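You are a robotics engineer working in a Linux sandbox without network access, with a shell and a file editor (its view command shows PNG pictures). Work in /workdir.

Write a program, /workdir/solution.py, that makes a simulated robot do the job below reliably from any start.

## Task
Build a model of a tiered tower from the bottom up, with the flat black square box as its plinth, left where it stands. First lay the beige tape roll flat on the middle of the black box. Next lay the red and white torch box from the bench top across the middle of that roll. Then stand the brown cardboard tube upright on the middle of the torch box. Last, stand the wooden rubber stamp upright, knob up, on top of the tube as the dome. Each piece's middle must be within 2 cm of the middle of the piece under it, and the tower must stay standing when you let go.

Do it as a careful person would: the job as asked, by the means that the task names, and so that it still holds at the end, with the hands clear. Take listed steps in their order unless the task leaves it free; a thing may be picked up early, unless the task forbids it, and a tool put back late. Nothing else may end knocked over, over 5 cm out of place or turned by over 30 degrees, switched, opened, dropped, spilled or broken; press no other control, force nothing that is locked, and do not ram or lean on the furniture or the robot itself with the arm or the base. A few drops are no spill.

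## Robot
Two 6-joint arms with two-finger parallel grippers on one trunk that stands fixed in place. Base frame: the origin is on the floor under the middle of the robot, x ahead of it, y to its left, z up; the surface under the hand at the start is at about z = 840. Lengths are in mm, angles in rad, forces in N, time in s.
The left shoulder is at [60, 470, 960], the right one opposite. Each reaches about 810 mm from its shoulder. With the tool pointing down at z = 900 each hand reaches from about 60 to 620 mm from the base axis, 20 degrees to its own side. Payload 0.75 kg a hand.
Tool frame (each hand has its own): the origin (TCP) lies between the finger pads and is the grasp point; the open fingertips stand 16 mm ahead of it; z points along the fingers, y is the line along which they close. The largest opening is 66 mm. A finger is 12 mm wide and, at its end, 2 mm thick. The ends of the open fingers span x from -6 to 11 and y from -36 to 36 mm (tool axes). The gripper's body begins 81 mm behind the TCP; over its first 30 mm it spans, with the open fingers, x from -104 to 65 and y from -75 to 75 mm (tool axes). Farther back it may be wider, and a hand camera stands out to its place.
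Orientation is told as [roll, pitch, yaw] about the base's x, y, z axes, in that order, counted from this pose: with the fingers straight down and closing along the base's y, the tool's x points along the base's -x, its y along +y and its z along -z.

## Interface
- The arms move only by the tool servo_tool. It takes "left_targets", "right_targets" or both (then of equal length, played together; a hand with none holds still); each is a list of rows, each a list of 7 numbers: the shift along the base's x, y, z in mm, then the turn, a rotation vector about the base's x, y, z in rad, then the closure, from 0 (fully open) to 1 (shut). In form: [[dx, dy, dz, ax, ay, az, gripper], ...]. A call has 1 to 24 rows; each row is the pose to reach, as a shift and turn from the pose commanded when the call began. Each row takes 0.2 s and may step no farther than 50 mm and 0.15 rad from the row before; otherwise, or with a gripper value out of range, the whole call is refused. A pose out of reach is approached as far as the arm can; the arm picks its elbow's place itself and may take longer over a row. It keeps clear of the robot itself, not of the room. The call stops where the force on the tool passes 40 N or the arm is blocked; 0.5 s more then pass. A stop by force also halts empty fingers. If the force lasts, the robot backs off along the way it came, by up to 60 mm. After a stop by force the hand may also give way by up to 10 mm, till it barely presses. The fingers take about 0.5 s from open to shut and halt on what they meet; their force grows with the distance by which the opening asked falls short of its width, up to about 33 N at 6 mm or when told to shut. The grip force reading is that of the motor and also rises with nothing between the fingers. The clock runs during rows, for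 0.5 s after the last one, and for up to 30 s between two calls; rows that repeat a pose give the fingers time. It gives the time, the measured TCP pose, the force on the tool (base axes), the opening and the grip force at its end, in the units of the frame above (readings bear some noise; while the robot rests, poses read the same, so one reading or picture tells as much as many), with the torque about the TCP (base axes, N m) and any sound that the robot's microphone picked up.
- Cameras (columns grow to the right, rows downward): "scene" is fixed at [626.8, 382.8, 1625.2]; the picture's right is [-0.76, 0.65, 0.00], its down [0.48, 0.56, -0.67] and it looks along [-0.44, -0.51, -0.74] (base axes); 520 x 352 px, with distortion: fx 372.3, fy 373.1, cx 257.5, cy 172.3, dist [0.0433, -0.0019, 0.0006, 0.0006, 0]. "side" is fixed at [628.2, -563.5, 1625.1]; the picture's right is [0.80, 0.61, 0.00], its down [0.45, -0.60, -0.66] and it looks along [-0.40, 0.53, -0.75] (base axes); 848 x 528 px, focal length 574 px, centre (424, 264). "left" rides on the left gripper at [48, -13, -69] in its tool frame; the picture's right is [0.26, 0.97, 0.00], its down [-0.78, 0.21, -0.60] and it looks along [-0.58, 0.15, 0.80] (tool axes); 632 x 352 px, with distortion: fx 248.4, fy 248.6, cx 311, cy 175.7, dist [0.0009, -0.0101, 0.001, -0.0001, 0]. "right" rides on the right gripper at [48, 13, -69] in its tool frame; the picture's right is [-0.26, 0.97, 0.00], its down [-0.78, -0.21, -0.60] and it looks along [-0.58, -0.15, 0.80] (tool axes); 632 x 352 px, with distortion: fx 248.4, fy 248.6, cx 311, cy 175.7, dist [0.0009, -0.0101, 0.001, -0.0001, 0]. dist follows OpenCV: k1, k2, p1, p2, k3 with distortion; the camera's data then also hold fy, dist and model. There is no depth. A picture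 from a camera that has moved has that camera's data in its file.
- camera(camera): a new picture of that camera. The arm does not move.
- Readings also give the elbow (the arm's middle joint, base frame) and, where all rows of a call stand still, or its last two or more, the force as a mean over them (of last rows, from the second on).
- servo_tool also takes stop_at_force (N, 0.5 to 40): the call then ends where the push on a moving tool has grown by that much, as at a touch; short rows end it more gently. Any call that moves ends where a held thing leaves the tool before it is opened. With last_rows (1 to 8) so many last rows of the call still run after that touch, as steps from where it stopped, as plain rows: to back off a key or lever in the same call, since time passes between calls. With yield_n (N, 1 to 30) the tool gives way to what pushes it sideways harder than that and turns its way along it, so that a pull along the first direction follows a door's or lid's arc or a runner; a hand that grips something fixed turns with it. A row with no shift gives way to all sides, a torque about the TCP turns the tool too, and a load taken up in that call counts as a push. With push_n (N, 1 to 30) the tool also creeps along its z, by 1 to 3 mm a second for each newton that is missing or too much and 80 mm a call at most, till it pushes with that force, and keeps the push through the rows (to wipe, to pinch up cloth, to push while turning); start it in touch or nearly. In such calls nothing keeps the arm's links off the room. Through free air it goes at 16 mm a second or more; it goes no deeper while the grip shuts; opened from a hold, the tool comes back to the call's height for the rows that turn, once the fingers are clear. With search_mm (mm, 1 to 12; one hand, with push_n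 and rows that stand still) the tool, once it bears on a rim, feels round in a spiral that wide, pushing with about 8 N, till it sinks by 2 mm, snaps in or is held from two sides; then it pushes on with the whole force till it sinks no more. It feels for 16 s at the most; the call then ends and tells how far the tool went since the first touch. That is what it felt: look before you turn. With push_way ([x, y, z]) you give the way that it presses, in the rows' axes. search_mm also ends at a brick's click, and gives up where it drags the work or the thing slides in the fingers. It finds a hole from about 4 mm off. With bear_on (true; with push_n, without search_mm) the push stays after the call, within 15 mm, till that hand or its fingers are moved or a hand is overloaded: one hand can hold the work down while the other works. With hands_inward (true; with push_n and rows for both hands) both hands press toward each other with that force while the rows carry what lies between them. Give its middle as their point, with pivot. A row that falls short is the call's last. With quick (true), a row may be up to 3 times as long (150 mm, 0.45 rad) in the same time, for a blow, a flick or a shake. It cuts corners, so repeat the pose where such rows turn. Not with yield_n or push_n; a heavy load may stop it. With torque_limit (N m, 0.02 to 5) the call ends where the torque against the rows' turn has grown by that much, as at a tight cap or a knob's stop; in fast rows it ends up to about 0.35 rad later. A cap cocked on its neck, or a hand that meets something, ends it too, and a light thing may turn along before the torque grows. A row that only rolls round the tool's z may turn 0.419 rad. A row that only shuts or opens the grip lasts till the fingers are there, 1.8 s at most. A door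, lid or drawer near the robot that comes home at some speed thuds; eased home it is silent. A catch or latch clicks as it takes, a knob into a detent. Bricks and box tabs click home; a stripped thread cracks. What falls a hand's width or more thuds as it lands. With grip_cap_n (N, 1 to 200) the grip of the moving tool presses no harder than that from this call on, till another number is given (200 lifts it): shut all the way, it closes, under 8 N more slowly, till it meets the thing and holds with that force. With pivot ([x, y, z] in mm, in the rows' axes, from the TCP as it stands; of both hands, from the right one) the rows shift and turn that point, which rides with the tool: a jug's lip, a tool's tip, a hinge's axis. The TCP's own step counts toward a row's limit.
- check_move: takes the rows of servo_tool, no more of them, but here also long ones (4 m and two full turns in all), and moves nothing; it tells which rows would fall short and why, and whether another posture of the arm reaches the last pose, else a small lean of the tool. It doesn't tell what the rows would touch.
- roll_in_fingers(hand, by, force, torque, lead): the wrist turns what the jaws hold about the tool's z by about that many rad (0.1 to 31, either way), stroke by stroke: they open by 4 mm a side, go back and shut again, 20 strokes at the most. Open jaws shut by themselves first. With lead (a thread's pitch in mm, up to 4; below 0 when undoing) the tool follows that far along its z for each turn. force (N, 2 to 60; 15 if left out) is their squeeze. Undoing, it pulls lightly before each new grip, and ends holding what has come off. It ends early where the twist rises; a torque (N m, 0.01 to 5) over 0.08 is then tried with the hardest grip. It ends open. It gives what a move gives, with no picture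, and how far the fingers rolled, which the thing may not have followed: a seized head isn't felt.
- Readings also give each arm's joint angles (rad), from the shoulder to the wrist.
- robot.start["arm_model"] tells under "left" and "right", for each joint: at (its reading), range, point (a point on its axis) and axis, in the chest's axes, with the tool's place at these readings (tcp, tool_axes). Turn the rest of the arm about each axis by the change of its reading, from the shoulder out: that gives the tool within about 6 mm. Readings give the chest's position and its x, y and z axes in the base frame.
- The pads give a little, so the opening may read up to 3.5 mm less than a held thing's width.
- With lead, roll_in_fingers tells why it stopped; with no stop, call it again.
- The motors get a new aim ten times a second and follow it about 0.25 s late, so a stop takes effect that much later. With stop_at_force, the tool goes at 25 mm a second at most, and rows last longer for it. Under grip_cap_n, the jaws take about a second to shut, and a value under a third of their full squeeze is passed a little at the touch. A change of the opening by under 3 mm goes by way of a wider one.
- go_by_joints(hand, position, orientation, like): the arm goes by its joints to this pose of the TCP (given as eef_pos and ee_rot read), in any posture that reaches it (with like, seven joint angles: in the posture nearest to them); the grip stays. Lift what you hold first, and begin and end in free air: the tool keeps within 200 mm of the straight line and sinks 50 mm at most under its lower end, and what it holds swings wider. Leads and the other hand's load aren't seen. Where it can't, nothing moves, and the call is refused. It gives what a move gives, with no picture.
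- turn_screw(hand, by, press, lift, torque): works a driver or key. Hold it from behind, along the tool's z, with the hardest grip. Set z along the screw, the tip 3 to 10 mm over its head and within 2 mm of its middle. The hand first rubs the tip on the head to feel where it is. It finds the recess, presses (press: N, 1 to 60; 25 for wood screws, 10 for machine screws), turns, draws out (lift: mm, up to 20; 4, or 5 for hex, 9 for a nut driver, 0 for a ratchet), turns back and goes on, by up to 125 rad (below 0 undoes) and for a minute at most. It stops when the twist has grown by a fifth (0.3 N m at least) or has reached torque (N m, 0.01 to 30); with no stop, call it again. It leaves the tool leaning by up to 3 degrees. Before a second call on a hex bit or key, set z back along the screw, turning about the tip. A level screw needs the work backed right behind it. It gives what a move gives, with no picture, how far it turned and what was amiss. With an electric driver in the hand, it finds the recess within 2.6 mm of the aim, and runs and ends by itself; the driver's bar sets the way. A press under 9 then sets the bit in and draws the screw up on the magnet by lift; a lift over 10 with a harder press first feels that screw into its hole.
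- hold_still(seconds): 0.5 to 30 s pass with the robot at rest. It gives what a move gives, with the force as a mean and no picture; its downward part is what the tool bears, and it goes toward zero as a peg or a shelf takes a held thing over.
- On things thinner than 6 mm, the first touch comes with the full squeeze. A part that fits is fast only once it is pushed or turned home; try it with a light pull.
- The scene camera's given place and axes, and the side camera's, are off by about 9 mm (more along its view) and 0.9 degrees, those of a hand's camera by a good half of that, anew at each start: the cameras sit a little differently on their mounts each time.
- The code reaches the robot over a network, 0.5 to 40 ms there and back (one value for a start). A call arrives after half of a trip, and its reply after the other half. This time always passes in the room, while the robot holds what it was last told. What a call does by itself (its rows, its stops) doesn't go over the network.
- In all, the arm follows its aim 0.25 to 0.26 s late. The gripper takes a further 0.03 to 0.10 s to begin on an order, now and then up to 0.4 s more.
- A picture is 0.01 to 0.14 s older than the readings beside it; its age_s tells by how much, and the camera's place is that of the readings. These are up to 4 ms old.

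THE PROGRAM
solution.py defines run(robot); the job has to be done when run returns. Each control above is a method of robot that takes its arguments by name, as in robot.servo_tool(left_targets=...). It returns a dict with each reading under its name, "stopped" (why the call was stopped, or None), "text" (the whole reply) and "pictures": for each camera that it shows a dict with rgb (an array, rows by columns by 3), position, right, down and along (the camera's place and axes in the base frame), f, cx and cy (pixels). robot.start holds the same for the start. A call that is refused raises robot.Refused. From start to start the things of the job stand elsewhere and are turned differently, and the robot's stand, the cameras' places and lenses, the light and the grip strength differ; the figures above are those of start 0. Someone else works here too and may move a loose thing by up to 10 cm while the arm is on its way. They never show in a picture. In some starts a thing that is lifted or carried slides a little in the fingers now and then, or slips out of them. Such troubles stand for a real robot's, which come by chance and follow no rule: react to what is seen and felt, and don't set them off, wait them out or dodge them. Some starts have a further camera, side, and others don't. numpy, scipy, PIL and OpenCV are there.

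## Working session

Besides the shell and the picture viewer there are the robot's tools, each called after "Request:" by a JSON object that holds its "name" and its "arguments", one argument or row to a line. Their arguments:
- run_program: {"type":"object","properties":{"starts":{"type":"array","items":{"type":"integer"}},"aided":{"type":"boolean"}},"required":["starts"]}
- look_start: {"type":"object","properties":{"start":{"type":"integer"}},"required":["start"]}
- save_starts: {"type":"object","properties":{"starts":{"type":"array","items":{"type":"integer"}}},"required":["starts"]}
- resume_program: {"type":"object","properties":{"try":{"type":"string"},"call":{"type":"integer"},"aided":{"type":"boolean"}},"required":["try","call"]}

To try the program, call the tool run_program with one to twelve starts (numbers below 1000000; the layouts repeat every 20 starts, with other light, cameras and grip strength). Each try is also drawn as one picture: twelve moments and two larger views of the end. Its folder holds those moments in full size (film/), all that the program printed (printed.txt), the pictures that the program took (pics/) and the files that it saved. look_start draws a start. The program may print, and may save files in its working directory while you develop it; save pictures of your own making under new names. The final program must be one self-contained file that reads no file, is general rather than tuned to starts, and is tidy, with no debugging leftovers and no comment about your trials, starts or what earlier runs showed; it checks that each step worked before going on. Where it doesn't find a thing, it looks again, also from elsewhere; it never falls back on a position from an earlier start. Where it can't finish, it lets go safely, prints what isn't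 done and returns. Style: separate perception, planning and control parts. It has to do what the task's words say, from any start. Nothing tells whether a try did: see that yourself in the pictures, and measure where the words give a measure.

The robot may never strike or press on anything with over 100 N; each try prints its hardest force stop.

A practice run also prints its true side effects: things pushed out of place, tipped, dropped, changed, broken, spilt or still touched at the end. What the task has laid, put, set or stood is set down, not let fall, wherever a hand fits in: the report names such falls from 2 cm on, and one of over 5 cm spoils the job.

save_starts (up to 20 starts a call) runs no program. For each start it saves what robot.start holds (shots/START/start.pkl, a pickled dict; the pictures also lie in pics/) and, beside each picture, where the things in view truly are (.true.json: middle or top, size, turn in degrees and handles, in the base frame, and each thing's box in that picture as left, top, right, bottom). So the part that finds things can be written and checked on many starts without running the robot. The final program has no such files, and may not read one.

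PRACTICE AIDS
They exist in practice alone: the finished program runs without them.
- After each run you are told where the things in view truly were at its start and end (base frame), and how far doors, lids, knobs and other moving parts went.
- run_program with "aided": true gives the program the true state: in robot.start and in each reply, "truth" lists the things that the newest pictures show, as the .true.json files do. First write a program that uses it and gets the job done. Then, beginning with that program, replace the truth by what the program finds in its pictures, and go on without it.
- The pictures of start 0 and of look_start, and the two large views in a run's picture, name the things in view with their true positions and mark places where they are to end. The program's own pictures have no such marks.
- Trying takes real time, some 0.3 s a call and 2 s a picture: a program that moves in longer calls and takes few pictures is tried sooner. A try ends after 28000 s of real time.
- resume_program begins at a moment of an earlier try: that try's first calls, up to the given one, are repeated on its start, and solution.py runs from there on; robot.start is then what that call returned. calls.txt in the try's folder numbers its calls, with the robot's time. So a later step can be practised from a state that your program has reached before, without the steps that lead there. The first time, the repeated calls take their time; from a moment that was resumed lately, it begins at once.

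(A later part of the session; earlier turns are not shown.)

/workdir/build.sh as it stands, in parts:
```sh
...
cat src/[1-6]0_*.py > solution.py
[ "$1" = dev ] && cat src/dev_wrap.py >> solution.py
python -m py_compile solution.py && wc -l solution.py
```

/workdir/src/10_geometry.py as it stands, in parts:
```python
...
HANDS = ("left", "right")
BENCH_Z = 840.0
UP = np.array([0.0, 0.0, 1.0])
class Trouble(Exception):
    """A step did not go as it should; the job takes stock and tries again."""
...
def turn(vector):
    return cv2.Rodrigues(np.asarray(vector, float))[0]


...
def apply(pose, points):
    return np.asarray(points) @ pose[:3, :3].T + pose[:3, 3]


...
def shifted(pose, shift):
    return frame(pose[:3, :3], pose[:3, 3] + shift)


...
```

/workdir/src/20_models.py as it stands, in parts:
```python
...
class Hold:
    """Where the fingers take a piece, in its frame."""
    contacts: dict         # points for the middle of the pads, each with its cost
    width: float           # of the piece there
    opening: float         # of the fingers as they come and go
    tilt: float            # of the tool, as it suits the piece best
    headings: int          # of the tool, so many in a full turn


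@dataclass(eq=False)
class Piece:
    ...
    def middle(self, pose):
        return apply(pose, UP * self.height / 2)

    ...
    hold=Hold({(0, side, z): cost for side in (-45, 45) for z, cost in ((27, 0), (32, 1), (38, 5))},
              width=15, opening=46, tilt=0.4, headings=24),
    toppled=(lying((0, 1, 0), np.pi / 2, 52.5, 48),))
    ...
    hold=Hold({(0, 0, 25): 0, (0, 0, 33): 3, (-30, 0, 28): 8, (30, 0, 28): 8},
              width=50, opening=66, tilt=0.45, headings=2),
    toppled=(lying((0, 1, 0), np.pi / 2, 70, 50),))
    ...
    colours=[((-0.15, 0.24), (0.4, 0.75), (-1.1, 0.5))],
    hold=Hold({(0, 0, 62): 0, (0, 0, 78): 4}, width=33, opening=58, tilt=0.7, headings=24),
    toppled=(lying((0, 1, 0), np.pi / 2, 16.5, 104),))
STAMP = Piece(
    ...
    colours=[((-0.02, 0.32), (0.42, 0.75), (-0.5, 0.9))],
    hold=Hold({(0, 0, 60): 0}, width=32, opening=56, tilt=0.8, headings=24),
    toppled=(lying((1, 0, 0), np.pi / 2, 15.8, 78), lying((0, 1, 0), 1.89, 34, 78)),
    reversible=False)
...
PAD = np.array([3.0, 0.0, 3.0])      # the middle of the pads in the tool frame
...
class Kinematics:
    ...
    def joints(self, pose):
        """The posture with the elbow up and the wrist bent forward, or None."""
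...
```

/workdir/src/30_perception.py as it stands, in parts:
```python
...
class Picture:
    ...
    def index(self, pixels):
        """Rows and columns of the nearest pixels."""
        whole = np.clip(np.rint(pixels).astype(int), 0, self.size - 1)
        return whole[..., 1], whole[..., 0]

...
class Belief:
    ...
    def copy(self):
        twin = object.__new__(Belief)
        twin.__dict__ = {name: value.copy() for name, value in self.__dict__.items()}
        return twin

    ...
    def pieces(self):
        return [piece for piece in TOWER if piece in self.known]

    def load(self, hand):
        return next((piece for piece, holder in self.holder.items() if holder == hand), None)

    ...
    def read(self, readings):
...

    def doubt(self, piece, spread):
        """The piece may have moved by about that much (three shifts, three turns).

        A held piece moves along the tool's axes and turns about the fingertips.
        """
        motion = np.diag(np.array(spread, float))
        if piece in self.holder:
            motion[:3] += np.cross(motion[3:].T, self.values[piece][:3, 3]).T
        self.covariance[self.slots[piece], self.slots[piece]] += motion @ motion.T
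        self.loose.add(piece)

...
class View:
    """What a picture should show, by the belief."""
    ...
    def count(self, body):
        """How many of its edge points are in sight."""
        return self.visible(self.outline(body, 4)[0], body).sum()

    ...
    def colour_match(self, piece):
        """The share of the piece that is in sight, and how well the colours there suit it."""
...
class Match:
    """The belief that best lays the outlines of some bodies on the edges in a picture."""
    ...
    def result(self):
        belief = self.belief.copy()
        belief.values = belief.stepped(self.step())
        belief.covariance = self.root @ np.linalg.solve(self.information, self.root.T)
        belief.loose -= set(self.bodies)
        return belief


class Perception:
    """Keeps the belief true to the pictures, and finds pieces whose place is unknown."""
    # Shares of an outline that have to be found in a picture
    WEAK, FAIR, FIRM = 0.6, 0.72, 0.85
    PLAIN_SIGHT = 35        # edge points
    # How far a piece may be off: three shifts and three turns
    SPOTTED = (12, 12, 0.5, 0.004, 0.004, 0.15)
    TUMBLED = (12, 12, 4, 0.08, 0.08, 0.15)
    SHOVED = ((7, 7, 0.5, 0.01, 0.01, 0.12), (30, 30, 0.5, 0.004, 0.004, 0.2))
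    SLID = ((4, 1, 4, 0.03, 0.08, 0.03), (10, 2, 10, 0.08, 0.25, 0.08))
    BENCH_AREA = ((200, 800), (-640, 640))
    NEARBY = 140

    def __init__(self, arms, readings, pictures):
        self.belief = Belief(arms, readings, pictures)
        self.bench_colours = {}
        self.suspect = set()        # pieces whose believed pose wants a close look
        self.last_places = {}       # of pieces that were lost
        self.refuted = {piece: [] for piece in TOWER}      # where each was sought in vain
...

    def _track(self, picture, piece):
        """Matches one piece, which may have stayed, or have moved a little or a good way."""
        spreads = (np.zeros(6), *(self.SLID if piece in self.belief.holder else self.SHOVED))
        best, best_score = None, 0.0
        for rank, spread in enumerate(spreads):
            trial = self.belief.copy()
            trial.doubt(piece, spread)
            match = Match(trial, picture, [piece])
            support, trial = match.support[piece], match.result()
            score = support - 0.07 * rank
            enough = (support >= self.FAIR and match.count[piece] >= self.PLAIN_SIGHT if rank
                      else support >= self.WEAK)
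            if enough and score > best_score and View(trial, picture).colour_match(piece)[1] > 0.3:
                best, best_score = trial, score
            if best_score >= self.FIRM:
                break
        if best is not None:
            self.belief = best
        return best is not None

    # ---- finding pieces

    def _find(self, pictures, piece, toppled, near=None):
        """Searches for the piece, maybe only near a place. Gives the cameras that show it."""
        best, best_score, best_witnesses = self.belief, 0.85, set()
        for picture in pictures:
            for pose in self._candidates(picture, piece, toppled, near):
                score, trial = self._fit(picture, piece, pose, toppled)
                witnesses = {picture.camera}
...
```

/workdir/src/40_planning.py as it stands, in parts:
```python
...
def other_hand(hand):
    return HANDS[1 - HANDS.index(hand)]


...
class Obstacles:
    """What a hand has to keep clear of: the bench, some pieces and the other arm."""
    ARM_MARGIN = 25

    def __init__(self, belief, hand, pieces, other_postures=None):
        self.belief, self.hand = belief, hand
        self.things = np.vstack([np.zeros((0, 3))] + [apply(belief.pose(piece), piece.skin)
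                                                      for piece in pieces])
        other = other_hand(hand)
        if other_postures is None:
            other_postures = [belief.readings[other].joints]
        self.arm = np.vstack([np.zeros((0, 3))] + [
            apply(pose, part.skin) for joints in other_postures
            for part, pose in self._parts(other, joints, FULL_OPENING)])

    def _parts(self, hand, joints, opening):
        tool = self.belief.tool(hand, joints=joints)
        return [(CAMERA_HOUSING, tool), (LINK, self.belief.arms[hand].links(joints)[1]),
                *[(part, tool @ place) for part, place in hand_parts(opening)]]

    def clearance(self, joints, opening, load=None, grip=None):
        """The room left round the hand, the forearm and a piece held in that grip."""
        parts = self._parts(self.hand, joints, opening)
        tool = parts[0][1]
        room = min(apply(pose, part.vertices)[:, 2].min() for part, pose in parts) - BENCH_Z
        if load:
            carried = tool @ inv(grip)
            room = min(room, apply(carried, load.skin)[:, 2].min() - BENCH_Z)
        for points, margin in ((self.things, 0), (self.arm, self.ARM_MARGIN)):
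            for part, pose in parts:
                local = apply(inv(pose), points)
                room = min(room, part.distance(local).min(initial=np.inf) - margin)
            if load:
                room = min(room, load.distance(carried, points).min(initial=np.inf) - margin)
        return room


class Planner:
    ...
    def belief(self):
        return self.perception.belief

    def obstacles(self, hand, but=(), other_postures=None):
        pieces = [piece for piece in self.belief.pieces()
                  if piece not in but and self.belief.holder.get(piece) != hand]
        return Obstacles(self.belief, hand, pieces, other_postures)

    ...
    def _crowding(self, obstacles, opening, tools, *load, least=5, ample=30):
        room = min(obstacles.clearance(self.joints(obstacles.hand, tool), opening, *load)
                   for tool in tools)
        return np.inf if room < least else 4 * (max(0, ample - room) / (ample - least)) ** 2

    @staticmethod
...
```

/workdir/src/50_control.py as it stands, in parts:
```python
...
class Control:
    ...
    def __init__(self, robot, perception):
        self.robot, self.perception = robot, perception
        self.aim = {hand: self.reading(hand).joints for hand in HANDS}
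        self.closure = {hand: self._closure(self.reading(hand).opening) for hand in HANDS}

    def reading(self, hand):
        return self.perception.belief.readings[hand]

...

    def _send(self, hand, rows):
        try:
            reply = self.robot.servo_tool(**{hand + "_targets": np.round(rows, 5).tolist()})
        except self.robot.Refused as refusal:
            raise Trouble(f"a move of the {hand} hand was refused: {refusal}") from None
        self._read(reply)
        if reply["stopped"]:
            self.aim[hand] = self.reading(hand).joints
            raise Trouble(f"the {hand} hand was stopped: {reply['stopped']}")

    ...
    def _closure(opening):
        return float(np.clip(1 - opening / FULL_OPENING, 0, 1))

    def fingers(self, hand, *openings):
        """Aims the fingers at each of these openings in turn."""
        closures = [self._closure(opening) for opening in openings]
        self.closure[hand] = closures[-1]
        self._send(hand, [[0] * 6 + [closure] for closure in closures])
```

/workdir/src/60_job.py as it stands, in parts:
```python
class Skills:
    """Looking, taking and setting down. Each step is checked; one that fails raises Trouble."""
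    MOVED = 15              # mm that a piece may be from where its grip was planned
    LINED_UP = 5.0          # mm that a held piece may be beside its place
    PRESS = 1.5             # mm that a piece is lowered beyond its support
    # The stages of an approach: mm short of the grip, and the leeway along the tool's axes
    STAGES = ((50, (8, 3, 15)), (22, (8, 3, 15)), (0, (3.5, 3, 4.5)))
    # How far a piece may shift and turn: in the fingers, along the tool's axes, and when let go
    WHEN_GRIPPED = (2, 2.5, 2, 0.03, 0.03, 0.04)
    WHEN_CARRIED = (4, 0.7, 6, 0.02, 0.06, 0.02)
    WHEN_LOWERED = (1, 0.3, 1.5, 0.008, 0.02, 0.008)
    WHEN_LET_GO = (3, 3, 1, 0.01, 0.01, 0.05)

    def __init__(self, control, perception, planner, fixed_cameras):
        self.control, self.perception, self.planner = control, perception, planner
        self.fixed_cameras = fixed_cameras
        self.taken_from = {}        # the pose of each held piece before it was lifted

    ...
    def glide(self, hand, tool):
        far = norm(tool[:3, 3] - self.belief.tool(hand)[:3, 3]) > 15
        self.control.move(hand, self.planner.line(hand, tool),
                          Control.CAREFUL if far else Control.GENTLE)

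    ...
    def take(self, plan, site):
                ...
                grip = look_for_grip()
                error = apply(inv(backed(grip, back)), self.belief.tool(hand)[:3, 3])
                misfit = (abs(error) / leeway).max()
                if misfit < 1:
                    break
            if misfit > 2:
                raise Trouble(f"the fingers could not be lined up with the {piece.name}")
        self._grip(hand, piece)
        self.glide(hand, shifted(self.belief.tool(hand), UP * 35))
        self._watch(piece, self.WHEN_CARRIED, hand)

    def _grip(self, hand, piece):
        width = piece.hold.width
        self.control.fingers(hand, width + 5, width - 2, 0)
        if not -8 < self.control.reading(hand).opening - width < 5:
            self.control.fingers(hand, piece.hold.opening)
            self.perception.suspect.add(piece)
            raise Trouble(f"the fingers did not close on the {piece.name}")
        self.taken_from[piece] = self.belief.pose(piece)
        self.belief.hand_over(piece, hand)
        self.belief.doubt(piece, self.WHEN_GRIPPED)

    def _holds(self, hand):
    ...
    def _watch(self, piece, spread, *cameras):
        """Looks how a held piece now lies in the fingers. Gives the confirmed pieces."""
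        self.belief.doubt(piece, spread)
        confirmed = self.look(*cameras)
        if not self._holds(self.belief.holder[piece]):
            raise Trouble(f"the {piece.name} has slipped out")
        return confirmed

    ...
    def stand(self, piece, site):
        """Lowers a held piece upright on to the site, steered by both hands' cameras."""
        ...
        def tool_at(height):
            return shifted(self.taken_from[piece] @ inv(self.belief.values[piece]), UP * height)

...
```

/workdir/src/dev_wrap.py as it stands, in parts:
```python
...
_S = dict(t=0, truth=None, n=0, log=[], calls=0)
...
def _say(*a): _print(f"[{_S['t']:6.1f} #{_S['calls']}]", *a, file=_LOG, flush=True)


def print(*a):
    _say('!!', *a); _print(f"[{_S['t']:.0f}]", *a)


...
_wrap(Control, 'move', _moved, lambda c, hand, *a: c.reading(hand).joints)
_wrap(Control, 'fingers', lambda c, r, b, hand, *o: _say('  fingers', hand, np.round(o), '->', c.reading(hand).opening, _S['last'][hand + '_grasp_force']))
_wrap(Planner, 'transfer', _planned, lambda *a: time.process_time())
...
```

View /workdir/v/a.png

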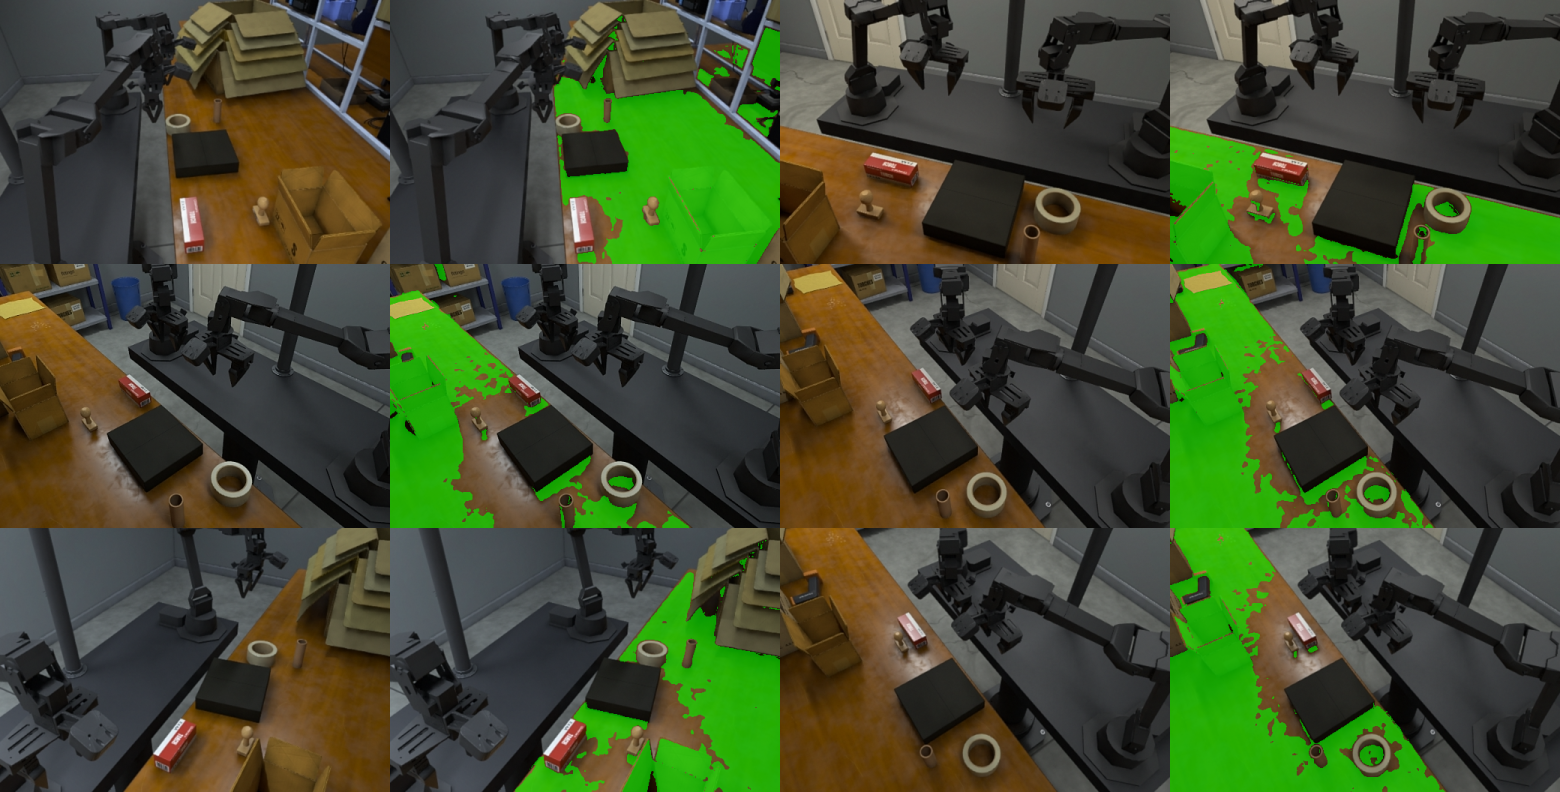

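```bash
cd /workdir && python - <<'EOF'
p='src/20_models.py'; s=open(p).read()
s=s.replace('''    headings: int          # of the tool, so many in a full turn
''','''    headings: int          # of the tool, so many in a full turn
    force: float           # N of squeeze that hold it without crushing it
    slide: float           # that it may slide in the fingers and still be safe to carry
''')
s=s.replace("width=15, opening=46, tilt=0.4, headings=24),","width=15, opening=46, tilt=0.4, headings=24, force=24, slide=11),")
s=s.replace("width=50, opening=66, tilt=0.45, headings=2),","width=50, opening=66, tilt=0.45, headings=2, force=18, slide=16),")
s=s.replace("hold=Hold({(0, 0, 62): 0, (0, 0, 78): 4}, width=33, opening=58, tilt=0.7, headings=24),","hold=Hold({(0, 0, 62): 0, (0, 0, 78): 4},\n              width=33, opening=58, tilt=0.7, headings=24, force=12, slide=22),")
s=s.replace("hold=Hold({(0, 0, 60): 0}, width=32, opening=56, tilt=0.8, headings=24),","hold=Hold({(0, 0, 60): 0},\n              width=32, opening=56, tilt=0.8, headings=24, force=16, slide=10),")
open(p,'w').write(s)

p='src/30_perception.py'; s=open(p).read()
i=s.index("    def _track(self"); j=s.index("    # ---- finding pieces")
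s=s[:i]+'''    def _track(self, picture, piece):
        """Matches one piece, which may have stayed, or have moved a little or a good way."""
        best, best_score = None, 0.0
        for odds, drop, spread in self.SLID if piece in self.belief.holder else self.SHOVED:
            trial = self.belief.copy()
            trial.doubt(piece, spread, drop)
            match = Match(trial, picture, [piece])
            support, trial = match.support[piece], match.result()
            colour = View(trial, picture).colour_match(piece)[1]
            score = support + 0.3 * colour - odds
            enough = (support >= self.FAIR and match.count[piece] >= self.PLAIN_SIGHT if odds
                      else support >= self.WEAK)
            if enough and colour > 0.3 and score > best_score:
                best, best_score = trial, score
            if best_score >= self.FIRM + 0.25:
                break
        if best is not None:
            self.belief = best
        return best is not None

'''+s[j:]
s=s.replace('''    SHOVED = ((7, 7, 0.5, 0.01, 0.01, 0.12), (30, 30, 0.5, 0.004, 0.004, 0.2))
    SLID = ((4, 1, 4, 0.03, 0.08, 0.03), (10, 2, 10, 0.08, 0.25, 0.08))
''','''    # What may have become of a free and of a held piece: the odds against, a drop, and a spread
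    SHOVED = ((0, 0, np.zeros(6)), (0.07, 0, (7, 7, 0.5, 0.01, 0.01, 0.12)),
              (0.14, 0, (30, 30, 0.5, 0.004, 0.004, 0.2)))
    SLID = ((0, 0, np.zeros(6)),
            *[(0.07, drop, (4, 1, 4, 0.03, 0.08, 0.03)) for drop in (0, 12, 24, 36, 48)],
            (0.14, 10, (10, 2, 10, 0.08, 0.25, 0.08)))
''')
s=s.replace('''    def doubt(self, piece, spread):
        """The piece may have moved by about that much (three shifts, three turns).

        A held piece moves along the tool's axes and turns about the fingertips.
        """
        motion = np.diag(np.array(spread, float))
        if piece in self.holder:
''','''    def doubt(self, piece, spread, drop=0):
        """The piece may have moved by about that much (three shifts, three turns).

        A held piece first slides down by drop. It moves along the tool's axes and turns about
        the fingertips.
        """
        motion = np.diag(np.array(spread, float))
        if piece in self.holder:
            down = -self.tool(self.holder[piece])[2, :3]
            self.values[piece] = shifted(self.values[piece], drop * down)
''')
open(p,'w').write(s)

p='src/40_planning.py'; s=open(p).read()
s=s.replace('''    """What a hand has to keep clear of: the bench, some pieces and the other arm."""
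    ARM_MARGIN = 25
''','''    """What a hand has to keep clear of: the bench, some pieces and the other arm.

    The bench is taken to be cleared only as far as the pieces stand. Beyond may be anything.
    """
    ARM_MARGIN = 25
    CLUTTER_TOP = BENCH_Z + 220
''')
s=s.replace('''        other = other_hand(hand)
        if other_postures is None:''','''        self.cleared = 10 + max((belief.middle(piece)[0] for piece in belief.pieces()), default=500)
        other = other_hand(hand)
        if other_postures is None:''')
s=s.replace('''    def clearance(self, joints, opening, load=None, grip=None):''','''    def trespass(self, joints, opening):
        """How far the hand reaches beyond the cleared part of the bench."""
        points = np.vstack([apply(pose, part.vertices)
                            for part, pose in self._parts(self.hand, joints, opening)])
        return np.minimum(points[:, 0] - self.cleared, self.CLUTTER_TOP - points[:, 2]).max(initial=0)

    def clearance(self, joints, opening, load=None, grip=None):''')
s=s.replace('''        room = min(obstacles.clearance(self.joints(obstacles.hand, tool), opening, *load)
                   for tool in tools)
        return np.inf if room < least else 4 * (max(0, ample - room) / (ample - least)) ** 2
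''','''        postures = [self.joints(obstacles.hand, tool) for tool in tools]
        room = min(obstacles.clearance(joints, opening, *load) for joints in postures)
        if room < least:
            return np.inf
        return (4 * (max(0, ample - room) / (ample - least)) ** 2
                + max(obstacles.trespass(joints, opening) for joints in postures) / 5)
''')
open(p,'w').write(s)

p='src/50_control.py'; s=open(p).read()
s=s.replace('''    def _send(self, hand, rows):
        try:
            reply = self.robot.servo_tool(**{hand + "_targets": np.round(rows, 5).tolist()})''','''    def _send(self, hand, rows, **options):
        try:
            reply = self.robot.servo_tool(**{hand + "_targets": np.round(rows, 5).tolist()}, **options)''')
s=s.replace('''    def fingers(self, hand, *openings):
        """Aims the fingers at each of these openings in turn."""
        closures = [self._closure(opening) for opening in openings]
        self.closure[hand] = closures[-1]
        self._send(hand, [[0] * 6 + [closure] for closure in closures])
''','''    def fingers(self, hand, *openings, **options):
        """Aims the fingers at each of these openings in turn."""
        closures = [self._closure(opening) for opening in openings]
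        if closures != [self.closure[hand]]:
            self.closure[hand] = closures[-1]
            self._send(hand, [[0] * 6 + [closure] for closure in closures], **options)
''')
s=s.replace("self.closure = {hand: self._closure(self.reading(hand).opening) for hand in HANDS}","self.closure = {hand: self._closure(round(self.reading(hand).opening)) for hand in HANDS}")
open(p,'w').write(s)

p='src/60_job.py'; s=open(p).read()
s=s.replace('''        self.glide(hand, shifted(self.belief.tool(hand), UP * 35))
        self._watch(piece, self.WHEN_CARRIED, hand)
''','''        self.glide(hand, shifted(self.belief.tool(hand), UP * 35))
        self._watch(piece, self.WHEN_LIFTED, hand)
        slide = apply(inv(self.belief.values[piece]), PAD) - apply(plan.grip, PAD)
        if norm(slide) > piece.hold.slide:
            raise Trouble(f"the {piece.name} has slid in the fingers")
''')
s=s.replace("self.control.fingers(hand, width + 5, width - 2, 0)","self.control.fingers(hand, width + 5, width - 2, 0, grip_cap_n=piece.hold.force)")
s=s.replace("    WHEN_GRIPPED = (2, 2.5, 2, 0.03, 0.03, 0.04)\n","    WHEN_LIFTED = (2.5, 2.5, 2.5, 0.03, 0.03, 0.04)\n")
s=s.replace("        self.belief.doubt(piece, self.WHEN_GRIPPED)\n","")
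s=s.replace("WHEN_CARRIED = (4, 0.7, 6, 0.02, 0.06, 0.02)","WHEN_CARRIED = (3, 0.7, 4, 0.02, 0.05, 0.02)")
s=s.replace('''        self._watch(piece, self.WHEN_CARRIED, hand)
        self.glide(hand, tool_at(12))
        self._watch(piece, self.WHEN_LOWERED, hand)
        with contextlib.suppress(Trouble):
            self.glide(hand, tool_at(-self.PRESS))
        self._let_go''','''        self._watch(piece, self.WHEN_CARRIED, hand)
        with contextlib.suppress(Trouble):      # a stop on the way down means that it has landed
            if self.belief.tool(hand)[2, 3] > tool_at(20)[2, 3]:
                self.glide(hand, tool_at(12))
                self._watch(piece, self.WHEN_LOWERED, hand)
            self.glide(hand, tool_at(-self.PRESS))
        self._let_go''')
open(p,'w').write(s)
p='src/dev_wrap.py'; s=open(p).read()
s=s.replace("lambda c, r, b, hand, *o: _say('  fingers'","lambda c, r, b, hand, *o, **k: _say('  fingers'").replace("_S['last'][hand + '_grasp_force']","(_S.get('last') or {}).get(hand + '_grasp_force')")
open(p,'w').write(s)
EOF
cat dev_track.py | head -30; python - <<'EOF'
import json,glob
for t in json.load(open(glob.glob('/workdir/shots/2/pics/*scene.true.json')[0]))['things']:
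    if 'small' in t['name']: print(t)
EOF
```

```text
from dev_lib import *
run=sys.argv[1]
P=pics(run); st=P[0][2]
arms,P0,per=setup(st)
def errs(b,truth):
    o=''
    for t in truth or []:
        p=TN.get(t['name'])
        if p in b.known:
            e=p.middle(b.pose(p))-t['centre']; o+=f' {p.name[:4]}({e[0]:.0f},{e[1]:.0f},{e[2]:.0f})'
    return o
order={'scene':0,'side':1,'left':2,'right':3}
P=sorted(P[:len(P0)],key=lambda e:order[e[0]])+P[len(P0):]
ims=[]
for i,(c,d,last,truth,tag) in enumerate(P):
    t=time.process_time()
    per.belief.read({h:Reading.of(last,h,arms[h]) for h in HANDS}); pic=Picture(c,d)
    conf=list(per.absorb(pic).confirmed)
    for p in TOWER:
        if p not in per.belief.known and per.find(pic,p): conf.append(p)
    print(i,c,[p.name[:4] for p in conf],errs(per.belief,truth),f'{time.process_time()-t:.1f}s',flush=True)
    im=overlay(per.belief,pic,1); cv2.putText(im,str(i),(5,20),0,.7,(0,255,255),2)
    if c in HANDS: ims.append(im)
b=per.belief
for h in HANDS: print(h,np.degrees(b.values['offset',h]),np.degrees(b.values['sag',h]),b.values['base',h],b.values['tip',h])
mont(ims[:15],3,f'v/t_{run}_a.png',1);mont(ims[15:],3,f'v/t_{run}_b.png',1)
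{'name': 'small carton front flap', 'centre': [577.0, -385.0, 995.0], 'handles': [[572.0, -385.0, 1013.0]], 'moves': 'turns', 'axis': [0.0, -1.0, 0.0], 'pivot': [582.0, -385.0, 965.0], 'now': 104.0, 'shut_open': [0.0, 110.0], 'box': [369, 234, 416, 332]}
{'name': 'small carton left flap', 'centre': [645.0, -293.0, 990.0], 'handles': [[645.0, -288.0, 1008.0]], 'moves': 'turns', 'axis': [-1.0, 0.0, 0.0], 'pivot': [645.0, -300.0, 961.0], 'now': 108.0, 'shut_open': [0.0, 110.0], 'box': [374, 221, 433, 254]}
```

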